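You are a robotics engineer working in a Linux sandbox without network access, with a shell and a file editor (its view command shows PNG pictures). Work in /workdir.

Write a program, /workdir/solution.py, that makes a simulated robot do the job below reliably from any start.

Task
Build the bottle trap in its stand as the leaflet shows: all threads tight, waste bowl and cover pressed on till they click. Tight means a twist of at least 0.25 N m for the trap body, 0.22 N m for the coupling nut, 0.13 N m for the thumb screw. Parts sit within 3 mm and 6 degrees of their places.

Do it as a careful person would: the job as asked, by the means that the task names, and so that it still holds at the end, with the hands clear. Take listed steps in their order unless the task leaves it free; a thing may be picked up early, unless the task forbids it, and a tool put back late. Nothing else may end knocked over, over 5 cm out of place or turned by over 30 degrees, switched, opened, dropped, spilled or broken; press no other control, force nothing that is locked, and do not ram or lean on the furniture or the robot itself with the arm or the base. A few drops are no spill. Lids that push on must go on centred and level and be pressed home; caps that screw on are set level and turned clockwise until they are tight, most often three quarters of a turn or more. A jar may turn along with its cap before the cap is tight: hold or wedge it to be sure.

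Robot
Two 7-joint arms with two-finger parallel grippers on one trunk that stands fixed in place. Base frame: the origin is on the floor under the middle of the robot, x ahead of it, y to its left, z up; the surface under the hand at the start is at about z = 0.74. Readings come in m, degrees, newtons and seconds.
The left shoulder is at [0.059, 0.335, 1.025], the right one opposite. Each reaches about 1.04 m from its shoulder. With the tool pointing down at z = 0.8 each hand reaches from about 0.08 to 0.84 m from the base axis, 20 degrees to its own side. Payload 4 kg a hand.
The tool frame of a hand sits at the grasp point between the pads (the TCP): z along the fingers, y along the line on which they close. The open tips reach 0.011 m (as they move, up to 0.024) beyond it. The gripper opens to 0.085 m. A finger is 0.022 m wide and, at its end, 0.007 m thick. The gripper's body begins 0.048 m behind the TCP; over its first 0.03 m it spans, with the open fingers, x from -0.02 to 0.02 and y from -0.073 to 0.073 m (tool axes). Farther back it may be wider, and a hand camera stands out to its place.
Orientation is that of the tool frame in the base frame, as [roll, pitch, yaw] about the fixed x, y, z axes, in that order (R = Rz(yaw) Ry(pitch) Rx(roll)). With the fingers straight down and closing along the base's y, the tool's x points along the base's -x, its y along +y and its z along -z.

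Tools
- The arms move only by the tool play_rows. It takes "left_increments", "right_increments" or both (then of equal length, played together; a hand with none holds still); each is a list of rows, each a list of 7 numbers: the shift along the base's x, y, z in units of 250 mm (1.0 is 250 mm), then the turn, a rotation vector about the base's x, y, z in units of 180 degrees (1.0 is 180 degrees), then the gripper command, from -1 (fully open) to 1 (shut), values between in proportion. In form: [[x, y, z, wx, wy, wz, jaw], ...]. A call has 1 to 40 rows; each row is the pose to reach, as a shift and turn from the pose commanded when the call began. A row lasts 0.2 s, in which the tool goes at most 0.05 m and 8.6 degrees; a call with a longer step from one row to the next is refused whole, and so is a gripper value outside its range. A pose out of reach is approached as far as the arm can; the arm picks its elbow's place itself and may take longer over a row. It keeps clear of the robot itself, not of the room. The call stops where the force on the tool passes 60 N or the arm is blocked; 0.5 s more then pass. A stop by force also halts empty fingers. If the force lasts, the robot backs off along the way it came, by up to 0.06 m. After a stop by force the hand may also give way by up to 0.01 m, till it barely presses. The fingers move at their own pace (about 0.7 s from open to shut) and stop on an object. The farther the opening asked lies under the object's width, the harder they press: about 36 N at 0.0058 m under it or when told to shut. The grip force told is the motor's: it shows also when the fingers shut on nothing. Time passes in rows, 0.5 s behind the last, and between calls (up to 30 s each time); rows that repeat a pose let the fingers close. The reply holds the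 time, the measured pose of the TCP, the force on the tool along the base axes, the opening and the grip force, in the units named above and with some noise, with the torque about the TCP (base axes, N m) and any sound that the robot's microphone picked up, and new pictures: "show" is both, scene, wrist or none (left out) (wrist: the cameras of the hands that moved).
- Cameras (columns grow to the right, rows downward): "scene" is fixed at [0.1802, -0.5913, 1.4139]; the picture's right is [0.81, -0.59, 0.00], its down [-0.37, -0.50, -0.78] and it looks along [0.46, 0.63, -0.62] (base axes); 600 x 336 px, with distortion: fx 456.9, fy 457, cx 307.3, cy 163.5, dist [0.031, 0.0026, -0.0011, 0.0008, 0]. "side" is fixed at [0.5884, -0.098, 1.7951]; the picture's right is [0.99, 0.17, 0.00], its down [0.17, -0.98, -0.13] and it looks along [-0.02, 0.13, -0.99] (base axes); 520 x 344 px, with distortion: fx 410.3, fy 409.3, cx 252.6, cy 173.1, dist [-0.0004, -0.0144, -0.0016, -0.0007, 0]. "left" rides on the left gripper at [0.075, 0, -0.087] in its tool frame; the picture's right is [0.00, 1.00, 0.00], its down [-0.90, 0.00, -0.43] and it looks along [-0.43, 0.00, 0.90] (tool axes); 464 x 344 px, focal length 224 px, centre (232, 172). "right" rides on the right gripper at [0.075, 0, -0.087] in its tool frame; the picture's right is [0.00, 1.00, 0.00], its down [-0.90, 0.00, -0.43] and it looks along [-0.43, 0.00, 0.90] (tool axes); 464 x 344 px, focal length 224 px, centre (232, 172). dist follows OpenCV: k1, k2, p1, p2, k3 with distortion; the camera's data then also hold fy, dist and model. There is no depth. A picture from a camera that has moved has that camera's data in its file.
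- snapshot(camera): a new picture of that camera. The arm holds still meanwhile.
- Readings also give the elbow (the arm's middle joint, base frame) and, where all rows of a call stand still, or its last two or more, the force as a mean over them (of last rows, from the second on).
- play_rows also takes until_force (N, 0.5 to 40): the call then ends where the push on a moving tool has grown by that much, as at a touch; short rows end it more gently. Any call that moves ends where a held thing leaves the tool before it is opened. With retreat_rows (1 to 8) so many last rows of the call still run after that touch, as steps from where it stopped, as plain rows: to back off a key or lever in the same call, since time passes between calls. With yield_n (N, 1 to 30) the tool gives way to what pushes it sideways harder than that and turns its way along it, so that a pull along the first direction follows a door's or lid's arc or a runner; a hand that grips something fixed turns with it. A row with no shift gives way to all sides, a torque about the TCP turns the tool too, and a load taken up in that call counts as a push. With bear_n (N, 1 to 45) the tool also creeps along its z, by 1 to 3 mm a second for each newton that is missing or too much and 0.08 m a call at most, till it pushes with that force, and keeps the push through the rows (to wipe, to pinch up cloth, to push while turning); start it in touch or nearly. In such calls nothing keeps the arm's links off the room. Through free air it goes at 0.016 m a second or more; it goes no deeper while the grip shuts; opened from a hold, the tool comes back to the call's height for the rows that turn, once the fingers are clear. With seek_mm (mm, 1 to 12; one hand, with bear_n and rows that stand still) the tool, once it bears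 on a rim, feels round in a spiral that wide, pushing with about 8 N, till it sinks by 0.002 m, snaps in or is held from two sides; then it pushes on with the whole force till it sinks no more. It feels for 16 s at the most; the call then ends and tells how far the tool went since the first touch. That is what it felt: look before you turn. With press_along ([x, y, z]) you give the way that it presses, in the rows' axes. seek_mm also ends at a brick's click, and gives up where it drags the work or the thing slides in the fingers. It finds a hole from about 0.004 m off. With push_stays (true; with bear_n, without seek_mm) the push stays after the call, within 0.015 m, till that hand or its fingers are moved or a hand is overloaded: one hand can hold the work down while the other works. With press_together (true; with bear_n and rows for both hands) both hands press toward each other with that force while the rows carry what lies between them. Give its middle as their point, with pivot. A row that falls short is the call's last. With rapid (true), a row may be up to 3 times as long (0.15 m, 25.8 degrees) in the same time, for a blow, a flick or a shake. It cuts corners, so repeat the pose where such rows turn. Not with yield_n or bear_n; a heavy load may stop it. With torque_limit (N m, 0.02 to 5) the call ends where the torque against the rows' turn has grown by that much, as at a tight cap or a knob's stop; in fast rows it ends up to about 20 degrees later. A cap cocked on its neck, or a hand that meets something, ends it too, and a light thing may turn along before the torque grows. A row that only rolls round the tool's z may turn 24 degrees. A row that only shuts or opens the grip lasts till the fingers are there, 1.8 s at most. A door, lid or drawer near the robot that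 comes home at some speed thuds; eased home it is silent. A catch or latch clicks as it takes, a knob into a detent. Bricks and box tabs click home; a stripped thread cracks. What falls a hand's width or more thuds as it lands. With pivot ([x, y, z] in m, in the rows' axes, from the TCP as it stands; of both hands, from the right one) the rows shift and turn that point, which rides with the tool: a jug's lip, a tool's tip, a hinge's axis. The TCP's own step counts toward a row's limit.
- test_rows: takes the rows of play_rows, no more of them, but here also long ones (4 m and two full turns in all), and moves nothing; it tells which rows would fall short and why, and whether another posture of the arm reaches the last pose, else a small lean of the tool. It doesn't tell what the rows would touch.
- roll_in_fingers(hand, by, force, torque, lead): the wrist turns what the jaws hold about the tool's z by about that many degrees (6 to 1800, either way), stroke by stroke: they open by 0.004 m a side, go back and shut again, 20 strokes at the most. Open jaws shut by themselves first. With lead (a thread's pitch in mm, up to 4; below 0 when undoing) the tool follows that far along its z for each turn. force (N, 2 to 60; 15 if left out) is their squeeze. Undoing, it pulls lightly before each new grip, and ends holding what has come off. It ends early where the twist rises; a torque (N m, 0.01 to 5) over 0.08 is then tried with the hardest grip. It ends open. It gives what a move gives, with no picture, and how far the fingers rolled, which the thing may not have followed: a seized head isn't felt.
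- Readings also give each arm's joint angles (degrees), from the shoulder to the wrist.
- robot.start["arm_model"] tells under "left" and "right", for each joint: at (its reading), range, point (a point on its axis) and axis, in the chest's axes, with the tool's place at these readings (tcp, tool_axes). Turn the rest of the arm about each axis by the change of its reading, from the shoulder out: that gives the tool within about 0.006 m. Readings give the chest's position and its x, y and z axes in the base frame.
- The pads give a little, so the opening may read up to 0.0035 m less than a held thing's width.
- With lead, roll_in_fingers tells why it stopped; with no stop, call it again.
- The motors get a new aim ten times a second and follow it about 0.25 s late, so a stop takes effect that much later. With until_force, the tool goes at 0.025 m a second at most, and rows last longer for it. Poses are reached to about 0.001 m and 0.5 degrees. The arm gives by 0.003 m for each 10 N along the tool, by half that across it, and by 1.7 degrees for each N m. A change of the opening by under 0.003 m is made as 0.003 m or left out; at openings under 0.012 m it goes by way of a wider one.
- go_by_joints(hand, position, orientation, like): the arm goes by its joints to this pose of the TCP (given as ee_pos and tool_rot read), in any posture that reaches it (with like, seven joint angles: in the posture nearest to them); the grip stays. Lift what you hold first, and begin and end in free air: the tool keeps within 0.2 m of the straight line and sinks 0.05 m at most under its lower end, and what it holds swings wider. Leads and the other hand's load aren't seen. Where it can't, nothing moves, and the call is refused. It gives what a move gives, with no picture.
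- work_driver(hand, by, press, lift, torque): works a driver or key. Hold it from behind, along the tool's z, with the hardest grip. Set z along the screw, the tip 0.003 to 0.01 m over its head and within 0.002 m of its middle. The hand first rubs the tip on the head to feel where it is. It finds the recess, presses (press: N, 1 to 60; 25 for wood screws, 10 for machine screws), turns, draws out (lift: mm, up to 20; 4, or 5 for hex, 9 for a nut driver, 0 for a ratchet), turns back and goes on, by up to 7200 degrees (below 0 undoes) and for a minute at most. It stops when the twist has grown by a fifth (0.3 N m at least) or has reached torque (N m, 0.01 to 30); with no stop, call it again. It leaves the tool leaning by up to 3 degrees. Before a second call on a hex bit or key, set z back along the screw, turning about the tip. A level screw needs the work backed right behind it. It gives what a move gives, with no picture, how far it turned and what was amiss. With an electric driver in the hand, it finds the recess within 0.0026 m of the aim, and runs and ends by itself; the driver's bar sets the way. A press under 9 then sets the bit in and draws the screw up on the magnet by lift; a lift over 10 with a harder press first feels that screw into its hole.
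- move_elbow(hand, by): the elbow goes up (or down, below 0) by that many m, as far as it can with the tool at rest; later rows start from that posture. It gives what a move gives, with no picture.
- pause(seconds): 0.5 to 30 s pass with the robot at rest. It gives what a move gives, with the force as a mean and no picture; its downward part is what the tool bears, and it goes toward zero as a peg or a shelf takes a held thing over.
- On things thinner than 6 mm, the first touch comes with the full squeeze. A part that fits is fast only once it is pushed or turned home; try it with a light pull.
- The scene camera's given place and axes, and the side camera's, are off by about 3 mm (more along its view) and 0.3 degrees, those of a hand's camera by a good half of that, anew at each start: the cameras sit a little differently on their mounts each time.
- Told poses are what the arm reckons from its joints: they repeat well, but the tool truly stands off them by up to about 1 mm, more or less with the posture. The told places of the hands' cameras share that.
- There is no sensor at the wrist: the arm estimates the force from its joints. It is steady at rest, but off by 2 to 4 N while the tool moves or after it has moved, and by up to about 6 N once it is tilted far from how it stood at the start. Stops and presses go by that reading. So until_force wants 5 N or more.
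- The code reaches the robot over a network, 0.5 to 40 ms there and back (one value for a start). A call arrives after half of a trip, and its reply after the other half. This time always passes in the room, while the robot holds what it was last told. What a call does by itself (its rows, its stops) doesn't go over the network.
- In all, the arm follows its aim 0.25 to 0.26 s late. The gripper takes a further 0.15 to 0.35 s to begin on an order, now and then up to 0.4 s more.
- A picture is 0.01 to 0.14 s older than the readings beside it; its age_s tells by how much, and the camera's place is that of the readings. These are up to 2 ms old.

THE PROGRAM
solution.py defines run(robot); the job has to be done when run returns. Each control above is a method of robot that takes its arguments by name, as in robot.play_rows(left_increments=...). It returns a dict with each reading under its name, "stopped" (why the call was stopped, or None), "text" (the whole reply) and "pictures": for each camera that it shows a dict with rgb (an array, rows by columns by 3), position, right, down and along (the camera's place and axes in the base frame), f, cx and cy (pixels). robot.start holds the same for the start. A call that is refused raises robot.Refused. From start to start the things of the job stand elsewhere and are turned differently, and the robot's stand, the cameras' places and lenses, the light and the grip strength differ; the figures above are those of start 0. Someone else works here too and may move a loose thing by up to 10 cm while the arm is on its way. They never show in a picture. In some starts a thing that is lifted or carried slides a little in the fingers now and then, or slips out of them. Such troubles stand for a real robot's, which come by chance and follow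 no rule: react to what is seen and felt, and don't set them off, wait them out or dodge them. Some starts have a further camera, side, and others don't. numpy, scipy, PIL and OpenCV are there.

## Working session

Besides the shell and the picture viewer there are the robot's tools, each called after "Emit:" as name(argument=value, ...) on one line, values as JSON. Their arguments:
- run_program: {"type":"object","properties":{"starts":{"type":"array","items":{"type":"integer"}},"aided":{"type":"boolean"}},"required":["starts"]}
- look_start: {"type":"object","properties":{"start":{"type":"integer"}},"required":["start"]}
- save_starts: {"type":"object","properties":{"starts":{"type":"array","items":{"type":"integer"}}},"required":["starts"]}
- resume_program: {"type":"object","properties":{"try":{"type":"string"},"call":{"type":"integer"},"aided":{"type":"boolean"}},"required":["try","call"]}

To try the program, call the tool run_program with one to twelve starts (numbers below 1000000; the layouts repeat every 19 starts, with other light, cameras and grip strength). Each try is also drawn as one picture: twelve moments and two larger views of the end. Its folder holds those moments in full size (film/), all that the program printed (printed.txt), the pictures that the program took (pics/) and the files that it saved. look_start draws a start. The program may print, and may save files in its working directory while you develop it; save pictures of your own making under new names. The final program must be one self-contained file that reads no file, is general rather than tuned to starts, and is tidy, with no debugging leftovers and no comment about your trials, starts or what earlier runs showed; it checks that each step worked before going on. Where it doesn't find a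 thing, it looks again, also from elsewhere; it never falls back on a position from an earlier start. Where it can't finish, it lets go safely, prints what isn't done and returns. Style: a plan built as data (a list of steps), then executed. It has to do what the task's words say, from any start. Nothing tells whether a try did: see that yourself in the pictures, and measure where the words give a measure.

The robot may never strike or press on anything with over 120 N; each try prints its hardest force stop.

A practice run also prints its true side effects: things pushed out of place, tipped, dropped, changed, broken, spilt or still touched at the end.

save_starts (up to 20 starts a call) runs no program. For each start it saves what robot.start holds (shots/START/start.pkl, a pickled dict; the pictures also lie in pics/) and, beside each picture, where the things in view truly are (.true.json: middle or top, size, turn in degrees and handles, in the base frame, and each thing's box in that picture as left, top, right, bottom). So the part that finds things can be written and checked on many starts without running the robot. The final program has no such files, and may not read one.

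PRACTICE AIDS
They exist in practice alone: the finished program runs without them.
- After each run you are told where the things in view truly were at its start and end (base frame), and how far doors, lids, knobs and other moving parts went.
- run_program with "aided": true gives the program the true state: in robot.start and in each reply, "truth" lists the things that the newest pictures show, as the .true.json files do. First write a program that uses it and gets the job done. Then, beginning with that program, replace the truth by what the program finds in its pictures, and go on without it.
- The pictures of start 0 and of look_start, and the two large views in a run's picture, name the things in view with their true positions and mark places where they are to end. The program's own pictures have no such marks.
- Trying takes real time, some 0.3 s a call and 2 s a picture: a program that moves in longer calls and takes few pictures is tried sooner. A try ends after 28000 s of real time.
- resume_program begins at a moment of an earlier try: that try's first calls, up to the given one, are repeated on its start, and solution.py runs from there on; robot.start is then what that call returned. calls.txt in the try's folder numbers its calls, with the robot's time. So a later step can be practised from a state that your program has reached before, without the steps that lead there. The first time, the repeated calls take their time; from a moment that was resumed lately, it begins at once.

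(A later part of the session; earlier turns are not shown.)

```bash
cd /workdir; cat src/f_arm.py src/i_plan.py
```

```text
# ---------------------------------------------------------------- arms

class Trouble(Exception):
    """Something did not go as planned; the step may be tried again."""


class Arm:
    """One arm: its readings, a model of its reach with the elbow up, and its moves."""

    ROLL_LIMIT, BEND_RANGE = 150.0, (28.0, 112.0)

    def __init__(self, robot, side):
        self.robot, self.side = robot, side
        start, model = robot.start, robot.start["arm_model"][side]
        chest = frame(np.transpose(start["chest axes"]), start["chest position"])
        joints = apply(chest, [model["point"][i] for i in (1, 3, 5)] + [model["tcp"]])
        self.shoulder, self.outward = joints[0], np.sign(joints[0][1])
        self.upper, self.fore, self.hand = np.linalg.norm(np.diff(joints, axis=0), axis=1)
        self.longest = self.upper + self.fore - 8 * MM
        self.roll_sign = np.sign(np.dot(model["axis"][6], model["tool_axes"][2]))
        self.correction, self.mount, self.tint = np.zeros(3), np.eye(4), None
        self.held, self.in_hand, self.held_width, self.clicked = None, None, 0.0, False
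        self.read(start)
        self.aim, self.opening = self.pose, FULL_OPENING

    def read(self, reply):
        value = {key[len(self.side) + 1:]: np.array(v) for key, v in reply.items() if key.startswith(self.side)}
        rot = Rotation.from_euler("xyz", value["tool_rot"], degrees=True).as_matrix()
        self.pose = frame(rot, value["ee_pos"] + self.correction)
        self.force, self.torque, self.joints = value["force"], value["ft_torque"], value["joint angles"]
        self.width, self.squeeze, self.elbow = float(value["width"]), float(value["grasp_force"]), value["elbow"]
        heard = " ".join(line for line in reply.get("text", "").splitlines() if line.startswith("heard"))
        self.clicked |= "snap" in heard or "click" in heard
        self.reply = reply

    def correct(self, offset):
        """Takes it that the hand truly stands this far from where it was thought to."""
        self.correction = self.correction + offset
        self.pose, self.aim = shift(*offset) @ self.pose, shift(*offset) @ self.aim

    def rest(self):
        self.read(self.robot.pause(seconds=0.5))

    def look(self):
        self.rest()
        picture = self.robot.snapshot(camera=self.side)["pictures"][self.side]
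        picture = {**picture, "position": picture["position"] + self.correction}
        return View(picture, self.pose, self.width, self.mount, self.tint)

    @property
    def load(self):
        """The pose of the held part."""
        return self.pose @ self.in_hand

    def cloud(self):
        """Points on the hand and on what it holds, in the tool's frame."""
        held = [apply(self.in_hand, self.held.shape.cloud[::3])] if self.held else []
        return np.concatenate([hand_cloud(self.held_width if self.held else self.opening), *held])

    def posture(self, pose):
        """Distance from shoulder to wrist, and the wrist's bend and roll, at this pose."""
        axis = pose[:3, 2]
        span = pose[:3, 3] - self.hand * axis - self.shoulder
        stretch, along = np.linalg.norm(span), unit(span)
        foot = min((self.upper ** 2 - self.fore ** 2 + stretch ** 2) / (2 * stretch), self.upper)
        forearm = span - foot * along - np.sqrt(self.upper ** 2 - foot ** 2) * unit(EZ - along[2] * along)
        return stretch, angle_between(forearm, axis), -heading(forearm @ pose[:3, :2])

    def effort(self, pose):
        """How awkward the pose is for this arm; infinite if it is out of reach."""
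        stretch, bend, roll = self.posture(pose)
        if not (0.36 < stretch <= self.longest and abs(roll) < self.ROLL_LIMIT
                and self.BEND_RANGE[0] < bend < self.BEND_RANGE[1]):
            return np.inf
        return (roll / 120) ** 4 + 3 * stretch + 12 * max(0.0, stretch - self.longest + 0.05)

    def rolled(self, pose, roll):
        """The pose, brought within reach and with the wrist rolled this far from its middle."""
        pose = self.leaned(pose)
        return pose @ frame(turn(EZ, roll - self.posture(pose)[2]))

    def leaned(self, pose, pivot=None):
        """The pose, leaned about the pivot by as little as brings it within reach."""
        pivot = pose[:3, 3] if pivot is None else pivot
        hinge = unit(np.cross(pivot - self.shoulder, EZ))
        for _ in range(40):
            excess = self.posture(pose)[0] - self.longest
            if excess <= 0:
                break
            pose = turned_about(pose, pivot, turn(hinge, np.degrees(excess / self.hand) + 0.02))
        return pose

    def rows(self, start, poses):
        jaw, spin = 1 - 2 * self.opening / FULL_OPENING, np.zeros(3)
        for pose in poses:
            short = rotation_vector(pose[:3, :3] @ start[:3, :3].T)
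            spin = min(short, short - 360 * unit(short), key=lambda option: np.linalg.norm(option - spin))
            yield [*((pose[:3, 3] - start[:3, 3]) / 0.25).tolist(), *(spin / 180).tolist(), float(jaw)]

    def play(self, poses, **options):
        """Goes through the poses, one a row; returns why it stopped early, or None."""
        for first in range(0, len(poses), 36):
            batch = poses[first:first + 36]
            self.read(self.robot.play_rows(**{self.side + "_increments": list(self.rows(self.aim, batch))}, **options))
            stopped = self.reply["stopped"]
            self.aim = self.pose if stopped else batch[-1]
            if stopped:
                return stopped
        return None

    def follow(self, poses):
        """Goes through the poses in free air and checks that the hand arrives with what it holds."""
        while poses:
            batch, poses = poses[:15], poses[15:]
            stopped = self.play(batch)
            if stopped and "left the tool" in stopped and not self.held:
                nearest = np.argmin([np.dot(gap(self.pose, pose), (200, 1)) for pose in batch])
                poses = self.line(self.aim, batch[nearest]) + batch[nearest + 1:] + poses
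                continue
            distance, angle = gap(self.pose, self.aim)
            if distance > 1.5 * MM or angle > 1:
                self.aim = self.pose
            if stopped or distance > 6 * MM or angle > 3:
                raise Trouble(f"the {self.side} hand did not arrive ({stopped or 'it fell short'})")
            if len(batch) > 4:
                self.raise_elbow()

    def raise_elbow(self):
        """Rolling the wrist swings the elbow aside; this brings it back up."""
        along = unit(self.pose[:3, 3] - self.hand * self.pose[:3, 2] - self.shoulder)
        if angle_between(np.cross(along, self.elbow - self.shoulder), np.cross(along, EZ)) > 18:
            self.read(self.robot.move_elbow(hand=self.side, by=0.25))

    def line(self, start, end, step=0.04):
        distance, angle = gap(start, end)
        count = int(np.ceil(max(distance / step, angle / 8, 1)))
        return [blend(start, end, (i + 1) / count) for i in range(count)]

    def swing(self, start, end):
        """A straight path on which the wrist rolls the way that keeps it off its stop."""
        now = self.roll_sign * self.joints[6]
        first, last = now + wrap(self.posture(start)[2] - now), self.posture(end)[2]
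        level = start.copy()
        level[:3, 3] = end[:3, 3]
        hinge = np.cross(start[:3, 2], end[:3, 2])
        level[:3, :3] = turn(unit(hinge), angle_between(start[:3, 2], end[:3, 2])) @ start[:3, :3]
        count, path = int(max(gap(start, level)[0] / 0.04, (gap(start, level)[1] + abs(last - first)) / 7.5)) + 1, []
        for share in np.arange(1, count) / count:
            pose = self.leaned(blend(start, level, share))
            path.append(pose @ frame(turn(EZ, first + share * (last - first) - self.posture(pose)[2])))
        return [pose for a, b in zip([start] + path, path + [end]) for pose in self.line(a, b, 0.048)]

    def move(self, goal, step=0.04):
        self.follow(self.line(self.aim, goal, step))

    def settle(self, goal):
        """Goes to a pose near by and corrects what is left by the readings."""
        self.move(goal)
        for _ in range(6):
            distance, angle = gap(self.pose, goal)
            if distance < 0.35 * MM and angle < 0.25:
                break
            self.aim = blend(goal, self.pose, 0.5)
            self.play([goal])

    def feel(self, goal, force=7.0, step=2.5 * MM):
        """Goes slowly toward the goal; returns whether it met something on the way."""
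        stopped = self.play(self.line(self.aim, goal, step), until_force=force)
        if stopped and "left the tool" in stopped:
            if self.held:
                raise Trouble(f"the {self.held.name} has left the fingers")
            return self.feel(goal, force, step)
        return bool(stopped)

    def roll(self, degrees, step, **options):
        """Rolls the tool round its own axis; returns why it stopped early, or None."""
        angles = np.linspace(0, degrees, int(np.ceil(abs(degrees) / step)) + 1)[1:]
        return self.play([self.aim @ frame(turn(EZ, angle)) for angle in angles], **options)

    def rise(self, height, step=0.04):
        self.move(self.leaned(shift(z=height) @ self.aim), step)

    def set_opening(self, opening):
        self.opening = float(np.clip(opening, 0, FULL_OPENING))
        return self.play([self.aim])

    def grip(self, item, width):
        self.set_opening(0)
        self.held_width = width
        if abs(self.width - width) > 4 * MM:
            raise Trouble(f"the fingers missed the {item.name}")

    def holds(self):
        return self.held is not None and abs(self.width - self.held_width) < 4.5 * MM
# ---------------------------------------------------------------- the plan

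@dataclass(frozen=True)
class Step:
    """One step of the leaflet (lengths in mm)."""

    skill: object
    part: Item
    guide: Item = None       # the piece on which the part is lined up
    rim: float = 0.0         # height above the board of what the part has to pass
    early: float = 0.0       # how far above its seat the fingers let go of it
    lead: float = 0.0        # of the thread
    torque: float = 0.0      # N m from which the thread is tight
    push: float = 0.0        # N to bear down with
    steadied: bool = False   # whether the other hand holds the bowl


PLAN = [
    Step(Builder.place, CUP, guide=STAND, rim=34),
    Step(Builder.place, SIEVE, guide=CUP, rim=78),
    Step(Builder.place, SEAL, guide=CUP, rim=88),
    Step(Builder.place, BODY, guide=CUP, rim=88),
    Step(Builder.screw, BODY, lead=2, torque=0.25, push=24),
    Step(Builder.place, PIPE, guide=BODY, rim=141),
    Step(Builder.place, WASHER, guide=PIPE, rim=196),
    Step(Builder.place, SLIP_RING, guide=PIPE, rim=196),
    Step(Builder.place, NUT, guide=PIPE, rim=196),
    Step(Builder.screw, NUT, lead=2, torque=0.22, push=22),
    Step(Builder.place, BOWL, guide=PIPE, rim=196),
    Step(Builder.press, BOWL, push=35),
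    Step(Builder.place, GASKET, guide=BOWL, rim=226),
    Step(Builder.place, FIBRE_WASHER, guide=BOWL, rim=226),
    Step(Builder.place, STRAINER, guide=BOWL, rim=227, early=4.5),
    Step(Builder.place, SCREW, guide=STRAINER, rim=230),
    Step(Builder.screw, SCREW, lead=1, torque=0.13, push=6, steadied=True),
    Step(Builder.place, COVER, guide=SCREW, rim=245),
    Step(Builder.press, COVER, push=35),
]
ATTEMPTS = 12


def persist(robot, action, recover=lambda trouble: None):
    """Does something, recovering from troubles and trying again; returns the last trouble if it never works."""
    trouble = None
    for _ in range(ATTEMPTS):
        try:
            if trouble:
                recover(trouble)
            action()
            return None
        except (Trouble, robot.Refused) as error:
            trouble = error
    return trouble


def run(robot):
    builder, todo = Builder(robot), list(PLAN)
    trouble = persist(robot, builder.survey)
    while todo and not trouble:
        step = todo[0]
        trouble = persist(robot, partial(step.skill, builder, step), partial(builder.recover, step))
        todo = todo if trouble else todo[1:]
    if builder.scene:
        persist(robot, builder.clear_hands)
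    if trouble:
        print(f"Stopped: {trouble}. Not done:", ", ".join(f"{step.skill.__name__} the {step.part.name}" for step in todo))
    else:
        print("The bottle trap is built.")
```

```bash
cd /workdir; cat src/g_job.py
```

```text
# ---------------------------------------------------------------- handling

FITTING_PITCHES = (0, 3, -3, 6, -6, 9, -9, 13, -13, 18, -18, 25, -25)
RAISING_PITCHES = (40, -40, 50, -50, 60, -60, 70, -70)
CARRYING_PITCHES = (90, -90, 75, -75, 105, -105, 60, -60, 120, -120, 45, -45)
CAMERA_DIP = -0.5        # the camera's side of the hand may not point down more than this beside the tower
SPINS = np.arange(0, 360, 15)
SLIDES = np.array(list(itertools.product(range(-10, 11), [0], range(-6, 13)))) * MM
NUDGES = [np.eye(4), shift(x=MM), shift(x=-MM), shift(y=MM), shift(y=-MM)]
KEY_NUDGES = [frame(turn(EZ, spin)) for spin in (3, -3, 7, -7)]


class TowerMoved(Trouble):
    """The stand is not where it was last seen."""


@dataclass(frozen=True)
class Way:
    """How a part can be taken to a goal, and how awkward that is."""

    cost: float
    hand: Arm
    grasp: Grasp
    goal: np.ndarray


class Handler:
    """Both arms and what they know: looking, travelling, picking up and putting down."""

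    def __init__(self, robot):
        self.hands = [Arm(robot, side) for side in ("left", "right")]
        self.scene, self.last_seen, self.used_grips = None, {}, []

    # -- getting about

    def above(self, hand, pose, relief, ceiling):
        """The pose, moved up or down so that the hand and its load just pass over everything."""
        for _ in range(2):
            points = apply(pose, hand.cloud())
            pose = hand.leaned(shift(z=max(ceiling - points[:, 2].min(), relief.lack(points))) @ pose)
        return pose

    def travel(self, hand, goal, down=True):
        """Goes up, across to above the goal and, unless told not to, straight to it."""
        relief, ceiling = self.scene.relief(), self.scene.top() + 20 * MM
        start, end = (self.above(hand, pose, relief, ceiling) for pose in (hand.aim, goal))
        start = start if start[2, 3] > hand.aim[2, 3] else hand.aim
        end = end if end[2, 3] > goal[2, 3] or not down else hand.leaned(goal)
        path = [max(pose, self.above(hand, pose, relief, ceiling), key=lambda option: option[2, 3])
                for pose in hand.swing(start, end)]
        path = [hand.aim, start, *path] + [hand.leaned(goal)] * down
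        hand.follow([pose for a, b in zip(path, path[1:]) if max(gap(a, b)) > 1e-4 for pose in hand.line(a, b, 0.048)])

    def park(self, hand):
        spot = np.array([0.37, 0.45 * hand.outward, 1.1])
        if np.linalg.norm(hand.aim[:3, 3] - spot) > 0.02:
            self.travel(hand, hand.rolled(frame(DOWN, spot), np.clip(hand.posture(hand.aim)[2], -100, 100)))

    def other(self, hand):
        return self.hands[hand is self.hands[0]]

    # -- looking

    def look_round(self, hand, point):
        """Takes pictures to four sides from high above a point."""
        self.park(self.other(hand))
        pose = frame(DOWN, (point[0], point[1], max(self.scene.board[2, 3] + 0.21, self.scene.top() + 0.04)))
        views = []
        for roll in np.array([135, 45, -45, -135]) * np.copysign(1, hand.posture(hand.aim)[2]):
            self.travel(hand, hand.rolled(pose, roll))
            views.append(hand.look())
        return views

    def find_board(self):
        """Finds the board and the stand from high up; returns each hand's pictures."""
        views = {hand: [] for hand in self.hands}
        level = TABLE_HEIGHT + BOARD_THICKNESS
        for x, y, yaw in ((0.54, 0.2, 0), (0.46, 0.28, 25), (0.6, 0.2, 180)):
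            for hand in self.hands:
                goal = frame(tool_rotation(yaw * hand.outward), (x, y * hand.outward, level + 0.36))
                hand.follow(hand.swing(hand.aim, hand.leaned(goal)))
                views[hand].append(hand.look())
            seen = sum(views.values(), [])
            board_score, board = find_slab(BOARD, seen, ground_grid((0.6, 0, level), (0.4, 0.6), 5 * MM))
            stand_score, stand = find_slab(STAND, seen, ground_grid(board[:3, 3], (0.25, 0.4), 4 * MM))
            if board_score > 0.3 and stand_score > 0.5:
                board[2, 3] = stand[2, 3] = level
                self.scene = Scene(board, stand)
                self.scene.poses[PIPE] = stand
                return views
        raise Trouble("the board and the stand are not to be seen")

    def survey(self):
        """Finds everything, and on the way how each camera sits and how high each hand truly is."""
        views, found = self.find_board(), {}
        for hand in self.hands:
            views[hand] += self.look_round(hand, self.scene.board[:3, 3] + 0.19 * hand.outward * EY)
            hand.tint = np.median([view.tint for view in views[hand]], 0)
            found[hand] = self.scene.board, self.scene.stand
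            for _ in range(2):
                hand.mount, found[hand] = calibrate(views[hand], list(zip((FIXTURES, STAND.shape), found[hand])), hand.mount)
        board, stand = (blend(*pair, 0.5) for pair in zip(*found.values()))
        for hand in self.hands:
            offset = (stand - found[hand][1])[:3, 3] * (1, 1, 0)
            hand.correct(offset)
            for view in views[hand]:
                view.move(offset)
        self.scene, seen = Scene(board, stand), sum(views.values(), [])
        missing = self.scene.search(PARTS, seen)
        self.scene.map_backdrop(seen)
        if missing:
            self.search(missing)
        for hand in self.hands[::-1]:
            self.feel_board(hand, views[hand][-1])

    def feel_board(self, hand, view):
        """Touches a bare spot of the board, which tells the height of the finger tips."""
        hand.opening = 0.03
        relief, level = self.scene.relief(), self.scene.board[2, 3] + tip_reach(hand.opening)
        spots = self.spots(self.scene.board[:3, 3] + 0.15 * hand.outward * EY)
        poses = (frame(tool_rotation(yaw), (*spot[:2], level + MM)) for spot in spots for yaw in (90, -90, 0, 180))
        pose = next((pose for pose in poses
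                     if hand.effort(pose) < 3 and relief.room(apply(pose, hand.cloud())) > 10 * MM), None)
        if pose is None:
            raise Trouble("there is no bare spot on the board")
        self.park(self.other(hand))
        self.travel(hand, shift(z=0.02) @ pose)
        if not hand.feel(shift(z=-0.015) @ pose, 6, 1.5 * MM) or abs(hand.pose[2, 3] - level) > 8 * MM:
            raise Trouble("the board is not where it was seen")
        error = hand.pose[2, 3] - level
        hand.correct(-error * EZ)
        hand.mount = inverse(view.told) @ shift(z=error) @ view.told @ hand.mount
        hand.rise(0.03)

    def search(self, items):
        """Looks for parts: round where they were last, then over the whole board and beside it."""
        middle = self.scene.board[:3, 3]
        self.last_seen.update({item: self.scene.poses[item] for item in items if item in self.scene.poses})
        points = [self.last_seen[item][:3, 3] for item in items if item in self.last_seen][:1]
        points += [middle + (x, y * side, 0) for x, y in ((0, 0.19), (0.06, 0.33)) for side in (1, -1)]
        views = []
        for point in points:
            views += self.look_round(min(self.hands, key=lambda hand: np.linalg.norm(hand.shoulder - point)), point)
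            items = self.scene.search(items, views, margin=0.2)
            if not items:
                return
        raise Trouble("not to be seen: " + ", ".join(item.name for item in items))

    def confirm(self, view, item, neighbours=True):
        """Checks that the part, and those round it, are still where they were, as far as a new picture shows them."""
        scene, lost = self.scene, []
        for part, pose in scene.poses.items():
            near = neighbours and part not in scene.built and np.linalg.norm((pose - scene.poses[item])[:3, 3]) < 0.2
            others = scene.others(part)
            if (near or part is item) and view.shown(part, pose, others) > (0.3 if part is item else 0.8):
                score, found = track(part, pose, [view], others, 6 * MM, (6, 6, 0.5, 0.3, 0.3, 0.3 if part is CUP else 3))
                if score < 0.62 * scene.scores[part]:
                    lost.append(part)
                elif part is item:
                    scene.poses[item] = found
        if lost:
            self.search(lost)
            for part in lost:
                scene.scores[part] *= 0.85 if gap(scene.poses[part], self.last_seen[part])[0] < 4 * MM else 1
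            raise Trouble("moved: " + ", ".join(part.name for part in lost))

    # -- choosing a grip

    def spots(self, near):
        """Points all over the board, the nearest first."""
        spots = apply(self.scene.board, ground_grid((0, 0, 0), BOARD_HALF_SIZE - 0.035, 0.0275).reshape(-1, 3))
        return sorted(spots, key=lambda spot: np.linalg.norm(spot - near))

    def grasps(self, item, pose, anyhow=False):
        """Ways to hold the part at this pose with the fingers closing on the level: for fitting it, or just anyhow."""
        width, grip = item.width * MM, item.grip * MM
        down = heading(-pose[2, :3]) if pose[2, 2] < 0.999 else 0
        spins = [spin for spin in down + SPINS if abs(pose[2, :3] @ turn(EZ, spin)[:, 1]) < 0.1]
        if item.wall:
            return [replace(pinch(width, grip, spin, pitch, side * item.wall * MM), cost=0.4 * abs(pitch))
                    for pitch in FITTING_PITCHES[:9] for spin in spins for side in (1, -1)]
        if is_upright(item, pose):
            to_rails = wrap(heading(pose[:3, 1]) + np.array(spins) - heading(self.scene.board[:3, 0]), 180)
            across_rails = item.is_ring * (np.abs(to_rails) > 38)
            return [replace(clasp(width, grip, spin, pitch), cost=0.15 * abs(pitch) + 6 * across)
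                    for pitch in FITTING_PITCHES for spin, across in zip(spins, across_rails)]
        holds = [(width, grip - item.proud * MM, 0), (width, grip, 0.5)]
        if anyhow:
            holds += [(item.span(height, height + 0.022) * MM, height, 20 * abs(height + 0.011 - item.height / 2))
                      for height in np.arange(-4 * MM, item.height - 12 * MM, 5 * MM)]
        grasps = []
        for width, height, cost in holds:
            middle = apply(pose, EZ * (height + PAD_HALF_WIDTH))
            deepest = middle[2] - self.scene.floor(middle) - 2 * MM
            grasps += [replace(clasp(width, height, down + 180 * (pitch < 0), pitch, deepest),
                               cost=cost + 0.03 * abs(abs(pitch) - (90 if anyhow else 45)))
                       for pitch in (CARRYING_PITCHES if anyhow else RAISING_PITCHES)]
        return grasps

    def choose(self, item, pose, goals, lift=0.0, anyhow=False):
        """The handiest way to take the part from the pose to one of the goals and the lift above it, or None."""
        scene = self.scene
        at_part, at_goal = (scene.relief(item, *scene.built * scene.on_tower(place)) for place in (pose, goals[0]))

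        def crowding(relief, place, grasp):
            room = relief.room(apply(place @ grasp.tool, hand_cloud(grasp.opening)))
            return 0.25 * (relief.MARGINS[0] - room) / MM if room else np.inf

        def repeats(hand, grasp):
            return sum(part is item and user is hand and gap(used.tool, grasp.tool)[1] < 20
                       for part, user, used in self.used_grips)

        options = [(grasp.cost + hand.effort(pose @ grasp.tool) + repeats(hand, grasp), hand, grasp)
                   for grasp in self.grasps(item, pose, anyhow) for hand in self.hands]
        if scene.on_tower(goals[0]):
            options = [option for option in options if option[2].tool[2, 0] > CAMERA_DIP]
        best, least = None, np.inf
        for cost, hand, grasp in sorted(options, key=lambda option: option[0]):
            if cost >= least:
                break
            cost += crowding(at_part, pose, grasp)
            if cost >= least or item.shape.contains(apply(grasp.tool, hand_cloud(grasp.width + JAW_ROOM / 2))).any():
                continue
            efforts = [max(hand.effort(shift(z=height) @ goal @ grasp.tool) for height in (0, lift)) for goal in goals]
            for index in np.argsort(efforts)[:40]:
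                total = cost + efforts[index]
                total += crowding(at_goal, goals[index], grasp) if total < least else 0
                if total < least:
                    best, least = Way(total, hand, grasp, goals[index]), total
        return best

    # -- picking up and putting down

    def pick(self, item, way):
        """Goes to the part, looks again, grips it and lifts it."""
        scene, hand, grasp = self.scene, way.hand, way.grasp
        self.used_grips.append((item, hand, grasp))
        self.park(self.other(hand))
        hand.opening = grasp.opening
        self.travel(hand, scene.poses[item] @ grasp.tool, down=False)
        self.confirm(hand.look(), item)
        tool = scene.poses[item] @ grasp.tool
        hover = apply(scene.poses[item], item.shape.cloud)[:, 2].max() + 20 * MM - apply(tool, hand.cloud())[:, 2].min()
        hand.move(hand.leaned(shift(z=hover) @ tool))
        self.confirm(hand.look(), item, neighbours=False)
        tool = scene.poses[item] @ grasp.tool
        hand.settle(hand.leaned(shift(z=hover - 15 * MM) @ tool))
        if hand.feel(tool, step=4 * MM) and hand.pose[2, 3] > tool[2, 3] + MM:
            raise Trouble(f"the fingers met something beside the {item.name}")
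        hand.settle(tool)
        self.last_seen[item] = scene.poses.pop(item)
        hand.grip(item, grasp.width)
        in_hand, middle = inverse(hand.pose) @ self.last_seen[item], EZ * apply(grasp.tool, EZ * tip_reach(grasp.width))[2]
        in_hand[1, 3] += apply(inverse(grasp.tool), middle)[1] - apply(in_hand, middle)[1]
        hand.held, hand.in_hand = item, in_hand
        hand.rise(0.03, 0.01)

    def check_held(self, hand, view):
        """Measures how the part sits in the fingers."""
        item = hand.held
        if not hand.holds():
            raise Trouble(f"the {item.name} has left the fingers")
        pose, axes = view.tool @ hand.in_hand, view.tool[:3, :3]
        tips = apply(view.tool, EZ * tip_reach(hand.width))
        snug = (0.7, 1, 0.5, 4, 1, 0.5) if item.wall else (1.5, 1, 0.3, 0.3, 0.4, 0.3)
        firm = fit(item.shape, pose, [view], snug, axes=axes, centre=tips)
        finds = [(agreement(item, firm, [view])[0] + 0.05, firm)]
        for tilt, droop in itertools.product((0, 4, -4, 9, -9, 16, -16), (0, 4, -4) if item.wall else (0,)):
            tilted = turned_about(pose, tips, turn(axes[:, 1], tilt) @ turn(axes[:, 0], droop))
            scores = agreement(item, tilted, [view], (), SLIDES @ axes.T) - 4 * np.linalg.norm(SLIDES, axis=1)
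            slide = SLIDES[scores.argmax()]
            slid = fit(item.shape, shift(*(axes @ slide)) @ tilted, [view], (1, 1, 1, snug[3], 1 if tilt else 0.4, 1),
                       radius=2.5, axes=axes, centre=tips)
            finds.append((agreement(item, slid, [view])[0] - 4 * np.linalg.norm(slide) - 0.004 * abs(tilt), slid))
        pose = max(finds, key=lambda find: find[0])[1]
        hand.in_hand = inverse(view.tool) @ (keyed(pose, [view]) if item is CUP else pose)

    def withdraw(self, hand):
        """Opens the fingers a little and lifts them clear."""
        if hand.force[2] > 4:
            hand.play([shift(z=0.3 * MM) @ hand.pose])
        if hand.opening < hand.width - MM or hand.width < MM:
            hand.set_opening(hand.width + JAW_ROOM)
        lack = self.scene.relief().lack(apply(hand.aim, hand.cloud()))
        if lack > 0:
            hand.rise(lack + 10 * MM, 0.02)

    def let_go(self, hand, pose=None):
        """Opens the fingers and lifts them over the part, which stays at the pose."""
        self.scene.poses[hand.held] = self.last_seen[hand.held] = hand.load if pose is None else pose
        hand.held = None
        self.withdraw(hand)

    def put_down(self, hand, goal):
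        """Sets the held part down at the goal."""
        self.travel(hand, goal @ inverse(hand.in_hand), down=False)
        self.check_held(hand, hand.look())
        tool = goal @ inverse(hand.in_hand)
        hand.move(hand.leaned(shift(z=12 * MM) @ tool))
        hand.feel(shift(z=-4 * MM) @ tool, 6, 1.5 * MM)
        self.let_go(hand, goal)

    def put_away(self, hand):
        """Finds a place for the held part and sets it down there, the way up that it came."""
        item, relief, cloud = hand.held, self.scene.relief(), hand_cloud(hand.held_width + JAW_ROOM)

        def cost(place):
            tool = place @ inverse(hand.in_hand)
            return hand.effort(tool) - relief.room(apply(tool, cloud)) / MM

        near = self.scene.board[:3, 3] + 0.2 * hand.outward * EY
        self.put_down(hand, min(itertools.islice(self.free_places(item, self.last_seen[item], near), 150), key=cost))

    def free_places(self, item, pose, near):
        """Poses on the board at which the part has room when it is this way up, the nearest to a point first."""
        relief, rest = self.scene.relief(item), frame(pose[:3, :3])
        rest = shift(*-apply(rest, item.shape.middle)[:2], -apply(rest, item.shape.cloud)[:, 2].min()) @ rest
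        for spot in self.spots(near):
            for spin in SPINS[::2]:
                place = frame(turn(EZ, spin), spot) @ rest
                points = apply(place, item.shape.samples)
                if relief.room(points + 2 * MM * EZ) > 10 * MM and self.scene.floor(points).min() > spot[2] - MM:
                    yield place

    def relocate(self, item, drawback, upright=False):
        """Carries a part to a free place with a small drawback, or stands it up there; returns whether it could."""
        pose = self.scene.poses[item]
        places = self.free_places(item, np.eye(4) if upright else pose, pose[:3, 3])
        places = ((drawback(place), place) for place in places)
        places = sorted(itertools.islice((pair for pair in places if pair[0] < np.inf), 80), key=lambda pair: pair[0])
        for first in range(0, len(places), 10):
            way = self.choose(item, pose, [place for _, place in places[first:first + 10]], anyhow=True)
            if way:
                self.pick(item, way)
                self.put_down(way.hand, way.goal)
                self.search([item])
                return True
        return False

    def thread_in(self, hand, goal, rim, find_base, press_on=4 * MM):
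        """Takes the held part through a rim at this height to the goal, given in a frame that the camera finds."""
        for nudges in (NUDGES[:1], NUDGES[:1], KEY_NUDGES * (hand.held is CUP) + NUDGES[1:]):
            place = self.line_up(hand, goal, rim, find_base)
            if self.lower(hand, place, rim, nudges, press_on):
                return frame(turn(EZ, heading(hand.load[:3, 0])), place[:3, 3])
        raise Trouble(f"the {hand.held.name} does not go in")

    def lower(self, hand, place, rim, nudges, press_on=4 * MM):
        """Lowers the held part by feel, with each nudge in turn; returns whether it got to its place."""
        home = place[2, 3] + min(2.5 * MM, (rim - place[2, 3]) / 2)
        for nudge in nudges:
            tool = place @ nudge @ inverse(hand.in_hand)
            hand.settle(hand.leaned(shift(z=rim + 2.5 * MM - place[2, 3]) @ tool))
            hand.feel(shift(z=-press_on) @ tool, step=2 * MM)
            if hand.load[2, 3] < home:
                return True
            hand.rise(rim + 3 * MM - hand.load[2, 3], 0.01)
        return False

    def line_up(self, hand, goal, rim, find_base):
        """Looks at the held part and at the rim from beside it, then brings the part over the rim."""
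        def hover(base):
            return shift(z=rim + 8 * MM - (base @ goal)[2, 3]) @ base @ goal @ inverse(hand.in_hand)

        over = hover(find_base())
        aside = shift(*(-55 * MM * unit(over[:3, 0] * (1, 1, 0)))) @ over
        lack = max(self.scene.relief(*self.scene.built).lack(apply(aside, hand.cloud())), 4 * MM)
        if gap(hand.aim, over)[0] < 0.02:
            hand.move(hand.leaned(shift(z=lack) @ over))
            hand.move(hand.leaned(shift(z=lack) @ aside))
        else:
            self.travel(hand, shift(z=lack) @ aside)
        view = hand.look()
        self.check_held(hand, view)
        base = find_base(view, [(hand.held.shape, view.tool @ hand.in_hand)])
        hand.move(hand.leaned(shift(z=lack) @ hover(base)))
        hand.move(hand.leaned(hover(base)))
        return base @ goal
```

```bash
cd /workdir; cat src/h_build.py
```

```text
# ---------------------------------------------------------------- building

STIFFNESS = 1.5 / MM     # newtons of push for each metre that the aim lies below the hand
STROKE = 270.0
OUTLET_HEADING = -73.0   # in the stand; three turns and a bit later the outlet points as in the leaflet


class Misplaced(Trouble):
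    """A close look has shown that a part is not in its place."""


class Builder(Handler):
    """The skills that the plan calls for."""

    # -- the tower in the stand

    def seat(self, item, spin=0.0, above=0.0):
        return self.scene.stand @ frame(turn(EZ, spin), EZ * (item.seat + above) * MM)

    def spin(self, pose):
        return heading(pose[:3, 0]) - heading(self.scene.stand[:3, 0])

    def rim(self, step):
        return self.scene.stand[2, 3] + step.rim * MM

    def nearest_hand(self):
        return min(self.hands, key=lambda hand: np.linalg.norm(hand.shoulder - self.scene.stand[:3, 3]))

    def find_tower(self, guide, view=None, load=()):
        """The stand's pose; with a picture, the tower is first moved to where that shows the guide."""
        scene = self.scene
        if not view:
            return scene.stand
        others = [*scene.others(), *load]
        stand_shows = guide is STAND or view.shown(STAND, scene.stand, others) > 0.3
        if stand_shows:
            score, stand = track(STAND, scene.stand, [view], others, 8 * MM, (5, 5, 0.3, 0.05, 0.05, 3))
            if score < CONVINCING:
                raise TowerMoved("the stand is not where it was")
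            if guide is STAND or np.greater(gap(stand, scene.stand), (2 * MM, 2)).any():
                scene.move_tower(stand)
        if guide is not STAND:
            pose, others = scene.poses[guide], [*scene.others(guide), *load]
            topmost = [(item.shape, scene.poses[item]) for item in {guide, *scene.built[-3:]}]
            found = clearest(topmost, [view], 4 * MM, load) @ pose
            found = fit(guide.shape, found, [view], (1, 1, 0.3, 0.05, 0.05, 0.05), others, 2)
            if not stand_shows and agreement(guide, found, [view], others)[0] < 0.35 * scene.scores[guide]:
                raise TowerMoved(f"the {guide.name} is not where it was")
            scene.move_tower(shift(*(found - pose)[:2, 3]) @ scene.stand)
        return scene.stand

    def refind_tower(self):
        spot = self.scene.stand[:3, 3]
        score, stand = find_slab(STAND, self.look_round(self.nearest_hand(), spot), ground_grid(spot, (0.25, 0.25), 4 * MM))
        if score < CONVINCING:
            raise TowerMoved("the stand is not to be seen")
        self.scene.move_tower(stand)

    def look_at_tower(self, hand, height):
        """Takes slanting pictures of the tower from three sides, between the open fingers."""
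        self.park(self.other(hand))
        hand.opening, views = FULL_OPENING, []
        over = frame(DOWN, (*self.scene.stand[:2, 3], height + 35 * MM))
        for roll in np.array([120, 0, -120]) * np.copysign(1, hand.posture(hand.aim)[2]):
            self.travel(hand, hand.rolled(over, roll) @ shift(x=50 * MM))
            views.append(hand.look())
        return views

    def inspect(self, hand, item):
        """Whether a picture shows the part in the tower as the scene has it."""
        scene, view = self.scene, hand.look()
        pose, others = scene.poses[item], scene.others(item)
        found = fit(item.shape, pose, [view], (2, 2, 3, 3, 3, 3), others)
        score = agreement(item, found, [view], others)[0]
        return score > 0.55 * scene.scores[item] and gap(found, pose)[0] < 2.5 * MM and angle_between(found[:3, 2], EZ) < 3

    def examine(self, hand, step):
        """Finds out whether the step's part is in its place, hangs on the tower or is not there at all."""
        item, scene = step.part, self.scene
        seat = self.seat(item, self.spin(self.last_seen[item]), item.proud)
        scene.poses[item] = shift(z=self.rim(step) - seat[2, 3]) @ seat
        views = self.look_at_tower(hand, self.rim(step) + item.height)
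        del scene.poses[item]
        others, options = scene.others(), []
        radius, travel = item.shape.cloud[:, 1].max(), self.rim(step) - seat[2, 3]
        for tilt, side in [(0, 0), *itertools.product((5, 11, 19, 30), range(0, 360, 30))]:
            hinge = turn(EZ, side)
            pose = seat @ turned_about(np.eye(4), radius * hinge[:, 0], turn(hinge[:, 1], tilt))
            moves = np.outer(np.arange(0, max(travel - radius * np.radians(tilt), 0) + 3 * MM, 2 * MM), EZ)
            scores = agreement(item, pose, views, others, moves)
            options.append((scores.max() + 0.05 * (tilt == 0), shift(*moves[scores.argmax()]) @ pose))
        poses = [fit(item.shape, pose, views, (1.5, 1.5, 2, 3, 3, 3), others)
                 for _, pose in sorted(options, key=lambda option: -option[0])[:3]]
        score, pose = max(((agreement(item, pose, views, others)[0] * (1.12 if pose is seat else 1), pose)
                           for pose in (seat, *poses)), key=lambda find: find[0])
        if score < 0.5 * scene.scores[item]:
            return
        if pose[2, 3] + radius * np.radians(angle_between(pose[:3, 2], EZ)) < seat[2, 3] + 2.5 * MM:
            scene.built.append(item)
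            pose = seat
        scene.poses[item] = pose

    # -- putting parts in

    def place(self, step):
        """Puts a part in its place in the tower."""
        item, scene = step.part, self.scene
        if item in scene.built:
            return
        if item not in scene.poses:
            self.search([item])
        if item.is_ring and scene.on_tower(scene.poses[item]):
            hand = self.level_ring(step)
        else:
            hand, goal = self.fetch(step)
            (self.drop_over if item.wall else self.insert)(hand, goal, step)
        if item.is_ring or not self.inspect(hand, item):
            self.examine(hand, step)
        else:
            scene.built.append(item)
        if item not in scene.built:
            raise Misplaced(f"the {item.name} does not sit right")

    def way_in(self, step, pose):
        """The way by which the step's part gets from this pose to its place, or None."""
        item = step.part
        spins = {CUP: SPINS[::4], BODY: [OUTLET_HEADING]}.get(item, SPINS)
        goals = [self.seat(item, spin, item.proud + step.early) for spin in spins]
        return self.choose(item, pose, goals, self.rim(step) + 8 * MM - goals[0][2, 3])

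    def make_way(self, step):
        """Stands the step's part up or moves it to where it can be taken, or else its nearest neighbour farther off."""
        scene, part = self.scene, step.part
        spot, to_be_raised = scene.poses[part][:3, 3], part is not SCREW and not is_upright(part, scene.poses[part])

        def to_tower(place):
            return getattr(self.way_in(step, place), "cost", np.inf)

        def to_its_foot(place):
            foot = (*apply(place, part.shape.middle)[:2], scene.board[2, 3])
            return getattr(self.choose(part, place, [frame(turn(EZ, spin), foot) for spin in SPINS]), "cost", np.inf)

        if to_be_raised and self.relocate(part, to_tower, upright=True):
            return
        if self.relocate(part, to_its_foot if to_be_raised else to_tower):
            return
        loose = [item for item in scene.poses if item is not part and item not in scene.built]
        for item in sorted(loose, key=lambda item: np.linalg.norm(
                apply(scene.poses[item], item.shape.samples) - spot, axis=1).min()):
            if self.relocate(item, lambda place: 0 if np.linalg.norm(place[:3, 3] - spot) > 0.17 else np.inf):
                return
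        raise Trouble(f"no hand can get at the {part.name}")

    def fetch(self, step):
        """Picks the step's part up; returns the hand and the part's place in the stand's frame."""
        item, scene = step.part, self.scene
        for _ in range(6):
            if item.is_ring and scene.poses[item][2, 2] < 0:
                scene.poses[item] = scene.poses[item] @ frame(turn(EX, 180), EZ * item.height)
            way = self.way_in(step, scene.poses[item])
            if way:
                self.pick(item, way)
                return way.hand, inverse(scene.stand) @ way.goal
            self.make_way(step)
        raise Trouble(f"no hand can get at the {item.name}")

    def insert(self, hand, goal, step):
        place = self.thread_in(hand, goal, self.rim(step), partial(self.find_tower, step.guide), 0 if step.early else 4 * MM)
        self.let_go(hand, shift(z=-step.early * MM) @ place)

    def drop_over(self, hand, goal, step):
        """Lets a rubber ring go with the finger tips just above the rim."""
        item, rim = step.part, self.rim(step)
        place = self.line_up(hand, goal, rim, partial(self.find_tower, step.guide))
        self.check_held(hand, hand.look())
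        tool = place @ inverse(hand.in_hand)
        tool = shift(z=rim + 0.5 * MM - apply(tool, hand_cloud(hand.held_width))[:, 2].min()) @ tool
        hand.settle(shift(z=(item.grip + 1.5) * MM) @ tool)
        hand.settle(tool)
        self.let_go(hand)

    def level_ring(self, step):
        """Takes a hanging ring by its outside, which it bears while it is round a rim, levels it and carries it down."""
        item, seat, pose = step.part, self.seat(step.part), self.scene.poses[step.part]
        outside = np.ptp(item.shape.cloud[:, 0])
        tilt, hinge = angle_between(pose[:3, 2], EZ), unit(np.cross(pose[:3, 2], EZ))
        top = apply(pose, item.shape.cloud)[:, 2].max() - item.height
        level = frame(turn(hinge, tilt) @ pose[:3, :3], (*seat[:2, 3], top + MM))
        options = [(hand, pinch(outside, -MM, heading(hinge @ pose[:3, :3]) + side, pitch).tool, abs(pitch))
                   for hand in self.hands for side in (90, -90) for pitch in range(-45, 46, 5)]
        hand, grasp, _ = min(options, key=lambda option: 0.1 * option[2] + sum(
            option[0].effort(place @ option[1]) for place in (pose, level)))
        self.park(self.other(hand))
        hand.opening = outside + JAW_ROOM
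        self.travel(hand, shift(z=self.rim(step) + 0.03 - pose[2, 3]) @ pose @ grasp)
        hand.feel(pose @ grasp, step=4 * MM)
        hand.settle(pose @ grasp)
        hand.set_opening(outside - 5 * MM)
        hand.in_hand = inverse(grasp)
        hand.play([blend(pose, level, share) @ grasp for share in np.arange(1, 9) / 8])
        self.lower(hand, frame(level[:3, :3], seat[:3, 3] + 3 * MM * EZ), top, NUDGES, 7 * MM)
        self.withdraw(hand)
        return hand

    # -- pressing and screwing

    def reach_for(self, hand, item, roll):
        """Brings the open fingers round a part in the tower; returns the pose in which they are to close."""
        scene, grasp = self.scene, clasp(item.width * MM, item.grip * MM).tool
        hand.opening = item.width * MM + JAW_ROOM
        self.travel(hand, shift(z=item.height - item.grip * MM + 25 * MM) @ hand.rolled(scene.poses[item] @ grasp, roll))
        self.find_tower(item, hand.look())
        tool = hand.rolled(scene.poses[item] @ grasp, roll)
        hand.settle(hand.leaned(shift(z=item.height - item.grip * MM + 5 * MM) @ tool))
        if hand.feel(tool) and hand.pose[2, 3] > tool[2, 3] + 2 * MM:
            raise Trouble(f"the fingers met something beside the {item.name}")
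        return tool

    def press(self, step):
        """Pushes a part down, a little harder each time, until it clicks."""
        item, hand = step.part, self.nearest_hand()
        self.park(self.other(hand))
        tool = self.reach_for(hand, item, np.clip(hand.posture(hand.aim)[2], -90, 90))
        hand.settle(tool)
        hand.grip(item, item.width * MM)
        light = hand.force[2]
        while not hand.clicked and hand.force[2] - light < step.push and hand.aim[2, 3] > tool[2, 3] - 0.035:
            hand.play([shift(z=-2.5 * MM) @ hand.aim] * 3)
        self.withdraw(hand)
        if not hand.clicked:
            raise Trouble(f"the {item.name} did not click")
        hand.clicked, self.scene.poses[item] = False, self.seat(item)

    def steady(self, hand):
        """Holds the waste bowl from the side."""
        scene = self.scene

        def hold(yaw):
            rot = tool_rotation(yaw, 90)
            return frame(rot, apply(scene.poses[BOWL], EZ * 20 * MM) - 8 * MM * rot[:, 2])

        yaw = min(-hand.outward * np.arange(45, 100, 15), key=lambda yaw: hand.effort(hold(yaw)))
        self.park(self.other(hand))
        hand.opening = 0.075
        self.travel(hand, hold(yaw) @ shift(z=-0.08))
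        self.find_tower(BOWL, hand.look())
        hand.settle(hold(yaw) @ shift(z=-0.04))
        hand.feel(hold(yaw), step=4 * MM)
        hand.grip(BOWL, 0.05)

    def screw(self, step):
        """Turns a part clockwise, stroke by stroke, until it has twice borne well over the twist that it needs."""
        hand, proofs = self.nearest_hand(), 0
        holder = self.other(hand)
        (self.steady if step.steadied else self.park)(holder)
        self.reach_for(hand, step.part, -STROKE / 2)
        for _ in range(16):
            proofs += self.stroke(hand, step) > 1.3 * step.torque
            if proofs == 2:
                break
        self.withdraw(hand)
        if step.steadied:
            holder.set_opening(0.075)
            holder.move(holder.aim @ shift(z=-0.08))
        if proofs < 2 or self.degrees_left(step) > 180:
            raise Trouble(f"the {step.part.name} is not tight")

    def degrees_left(self, step):
        return 360 * (self.scene.poses[step.part] - self.seat(step.part))[2, 3] / MM / step.lead

    def stroke(self, hand, step):
        """Turns back, grips, turns on and lets go; returns the twist that the part bore at the end."""
        item, scene, left = step.part, self.scene, self.degrees_left(step)
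        length = min(STROKE, left + 90)
        start = hand.rolled(scene.poses[item] @ clasp(item.width * MM, item.grip * MM).tool, -STROKE / 2)
        hand.roll(-STROKE / 2 - hand.posture(hand.aim)[2], 20)
        hand.settle(start)
        hand.grip(item, item.width * MM)
        fast, slack, held = np.clip(left - 60, 0, length), hand.torque[2], None

        def bear(share):
            hand.play([shift(z=-share * step.push / STIFFNESS) @ hand.pose] * 2)

        bear(0.3)
        stopped = hand.roll(fast, 20, torque_limit=0.6)
        if fast < length and not stopped:
            bear(1)
            stopped = hand.roll(length - fast, 2.5, torque_limit=1.5 * step.torque)
        if stopped or length > left:
            bear(1)
            for _ in range(10):
                hand.play([hand.aim @ frame(turn(EZ, 1.5))] * 3)
                if hand.torque[2] - slack > 2.1 * step.torque:
                    break
            held = hand.torque[2]
        turned = (heading(start[:3, 0]) - heading(hand.pose[:3, 0]) + 20) % 360 - 20
        scene.poses[item] = self.seat(item, self.spin(scene.poses[item]) - turned, max(0.0, left - turned) / 360 * step.lead)
        hand.play([hand.pose])
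        hand.set_opening(item.width * MM + JAW_ROOM)
        return 0.0 if held is None else held - hand.torque[2]

    # -- troubles

    def clear_hands(self):
        """Puts down what the hands hold and takes them out of the way."""
        for hand in sorted(self.hands, key=lambda hand: hand.pose[2, 2]):
            hand.rest()
            hand.aim = hand.pose
            if hand.holds():
                self.put_away(hand)
            if hand.held:
                self.last_seen[hand.held], hand.held = hand.load, None
            self.withdraw(hand)
            self.park(hand)

    def recover(self, step, trouble):
        """Clears the hands and finds the tower, and a part that got lost over it, again."""
        self.clear_hands()
        if isinstance(trouble, TowerMoved):
            self.refind_tower()
        pose = self.scene.poses.get(step.part, self.last_seen.get(step.part))
        if step.part not in self.scene.built and self.scene.on_tower(pose) and not isinstance(trouble, Misplaced):
            self.examine(self.nearest_hand(), step)
```

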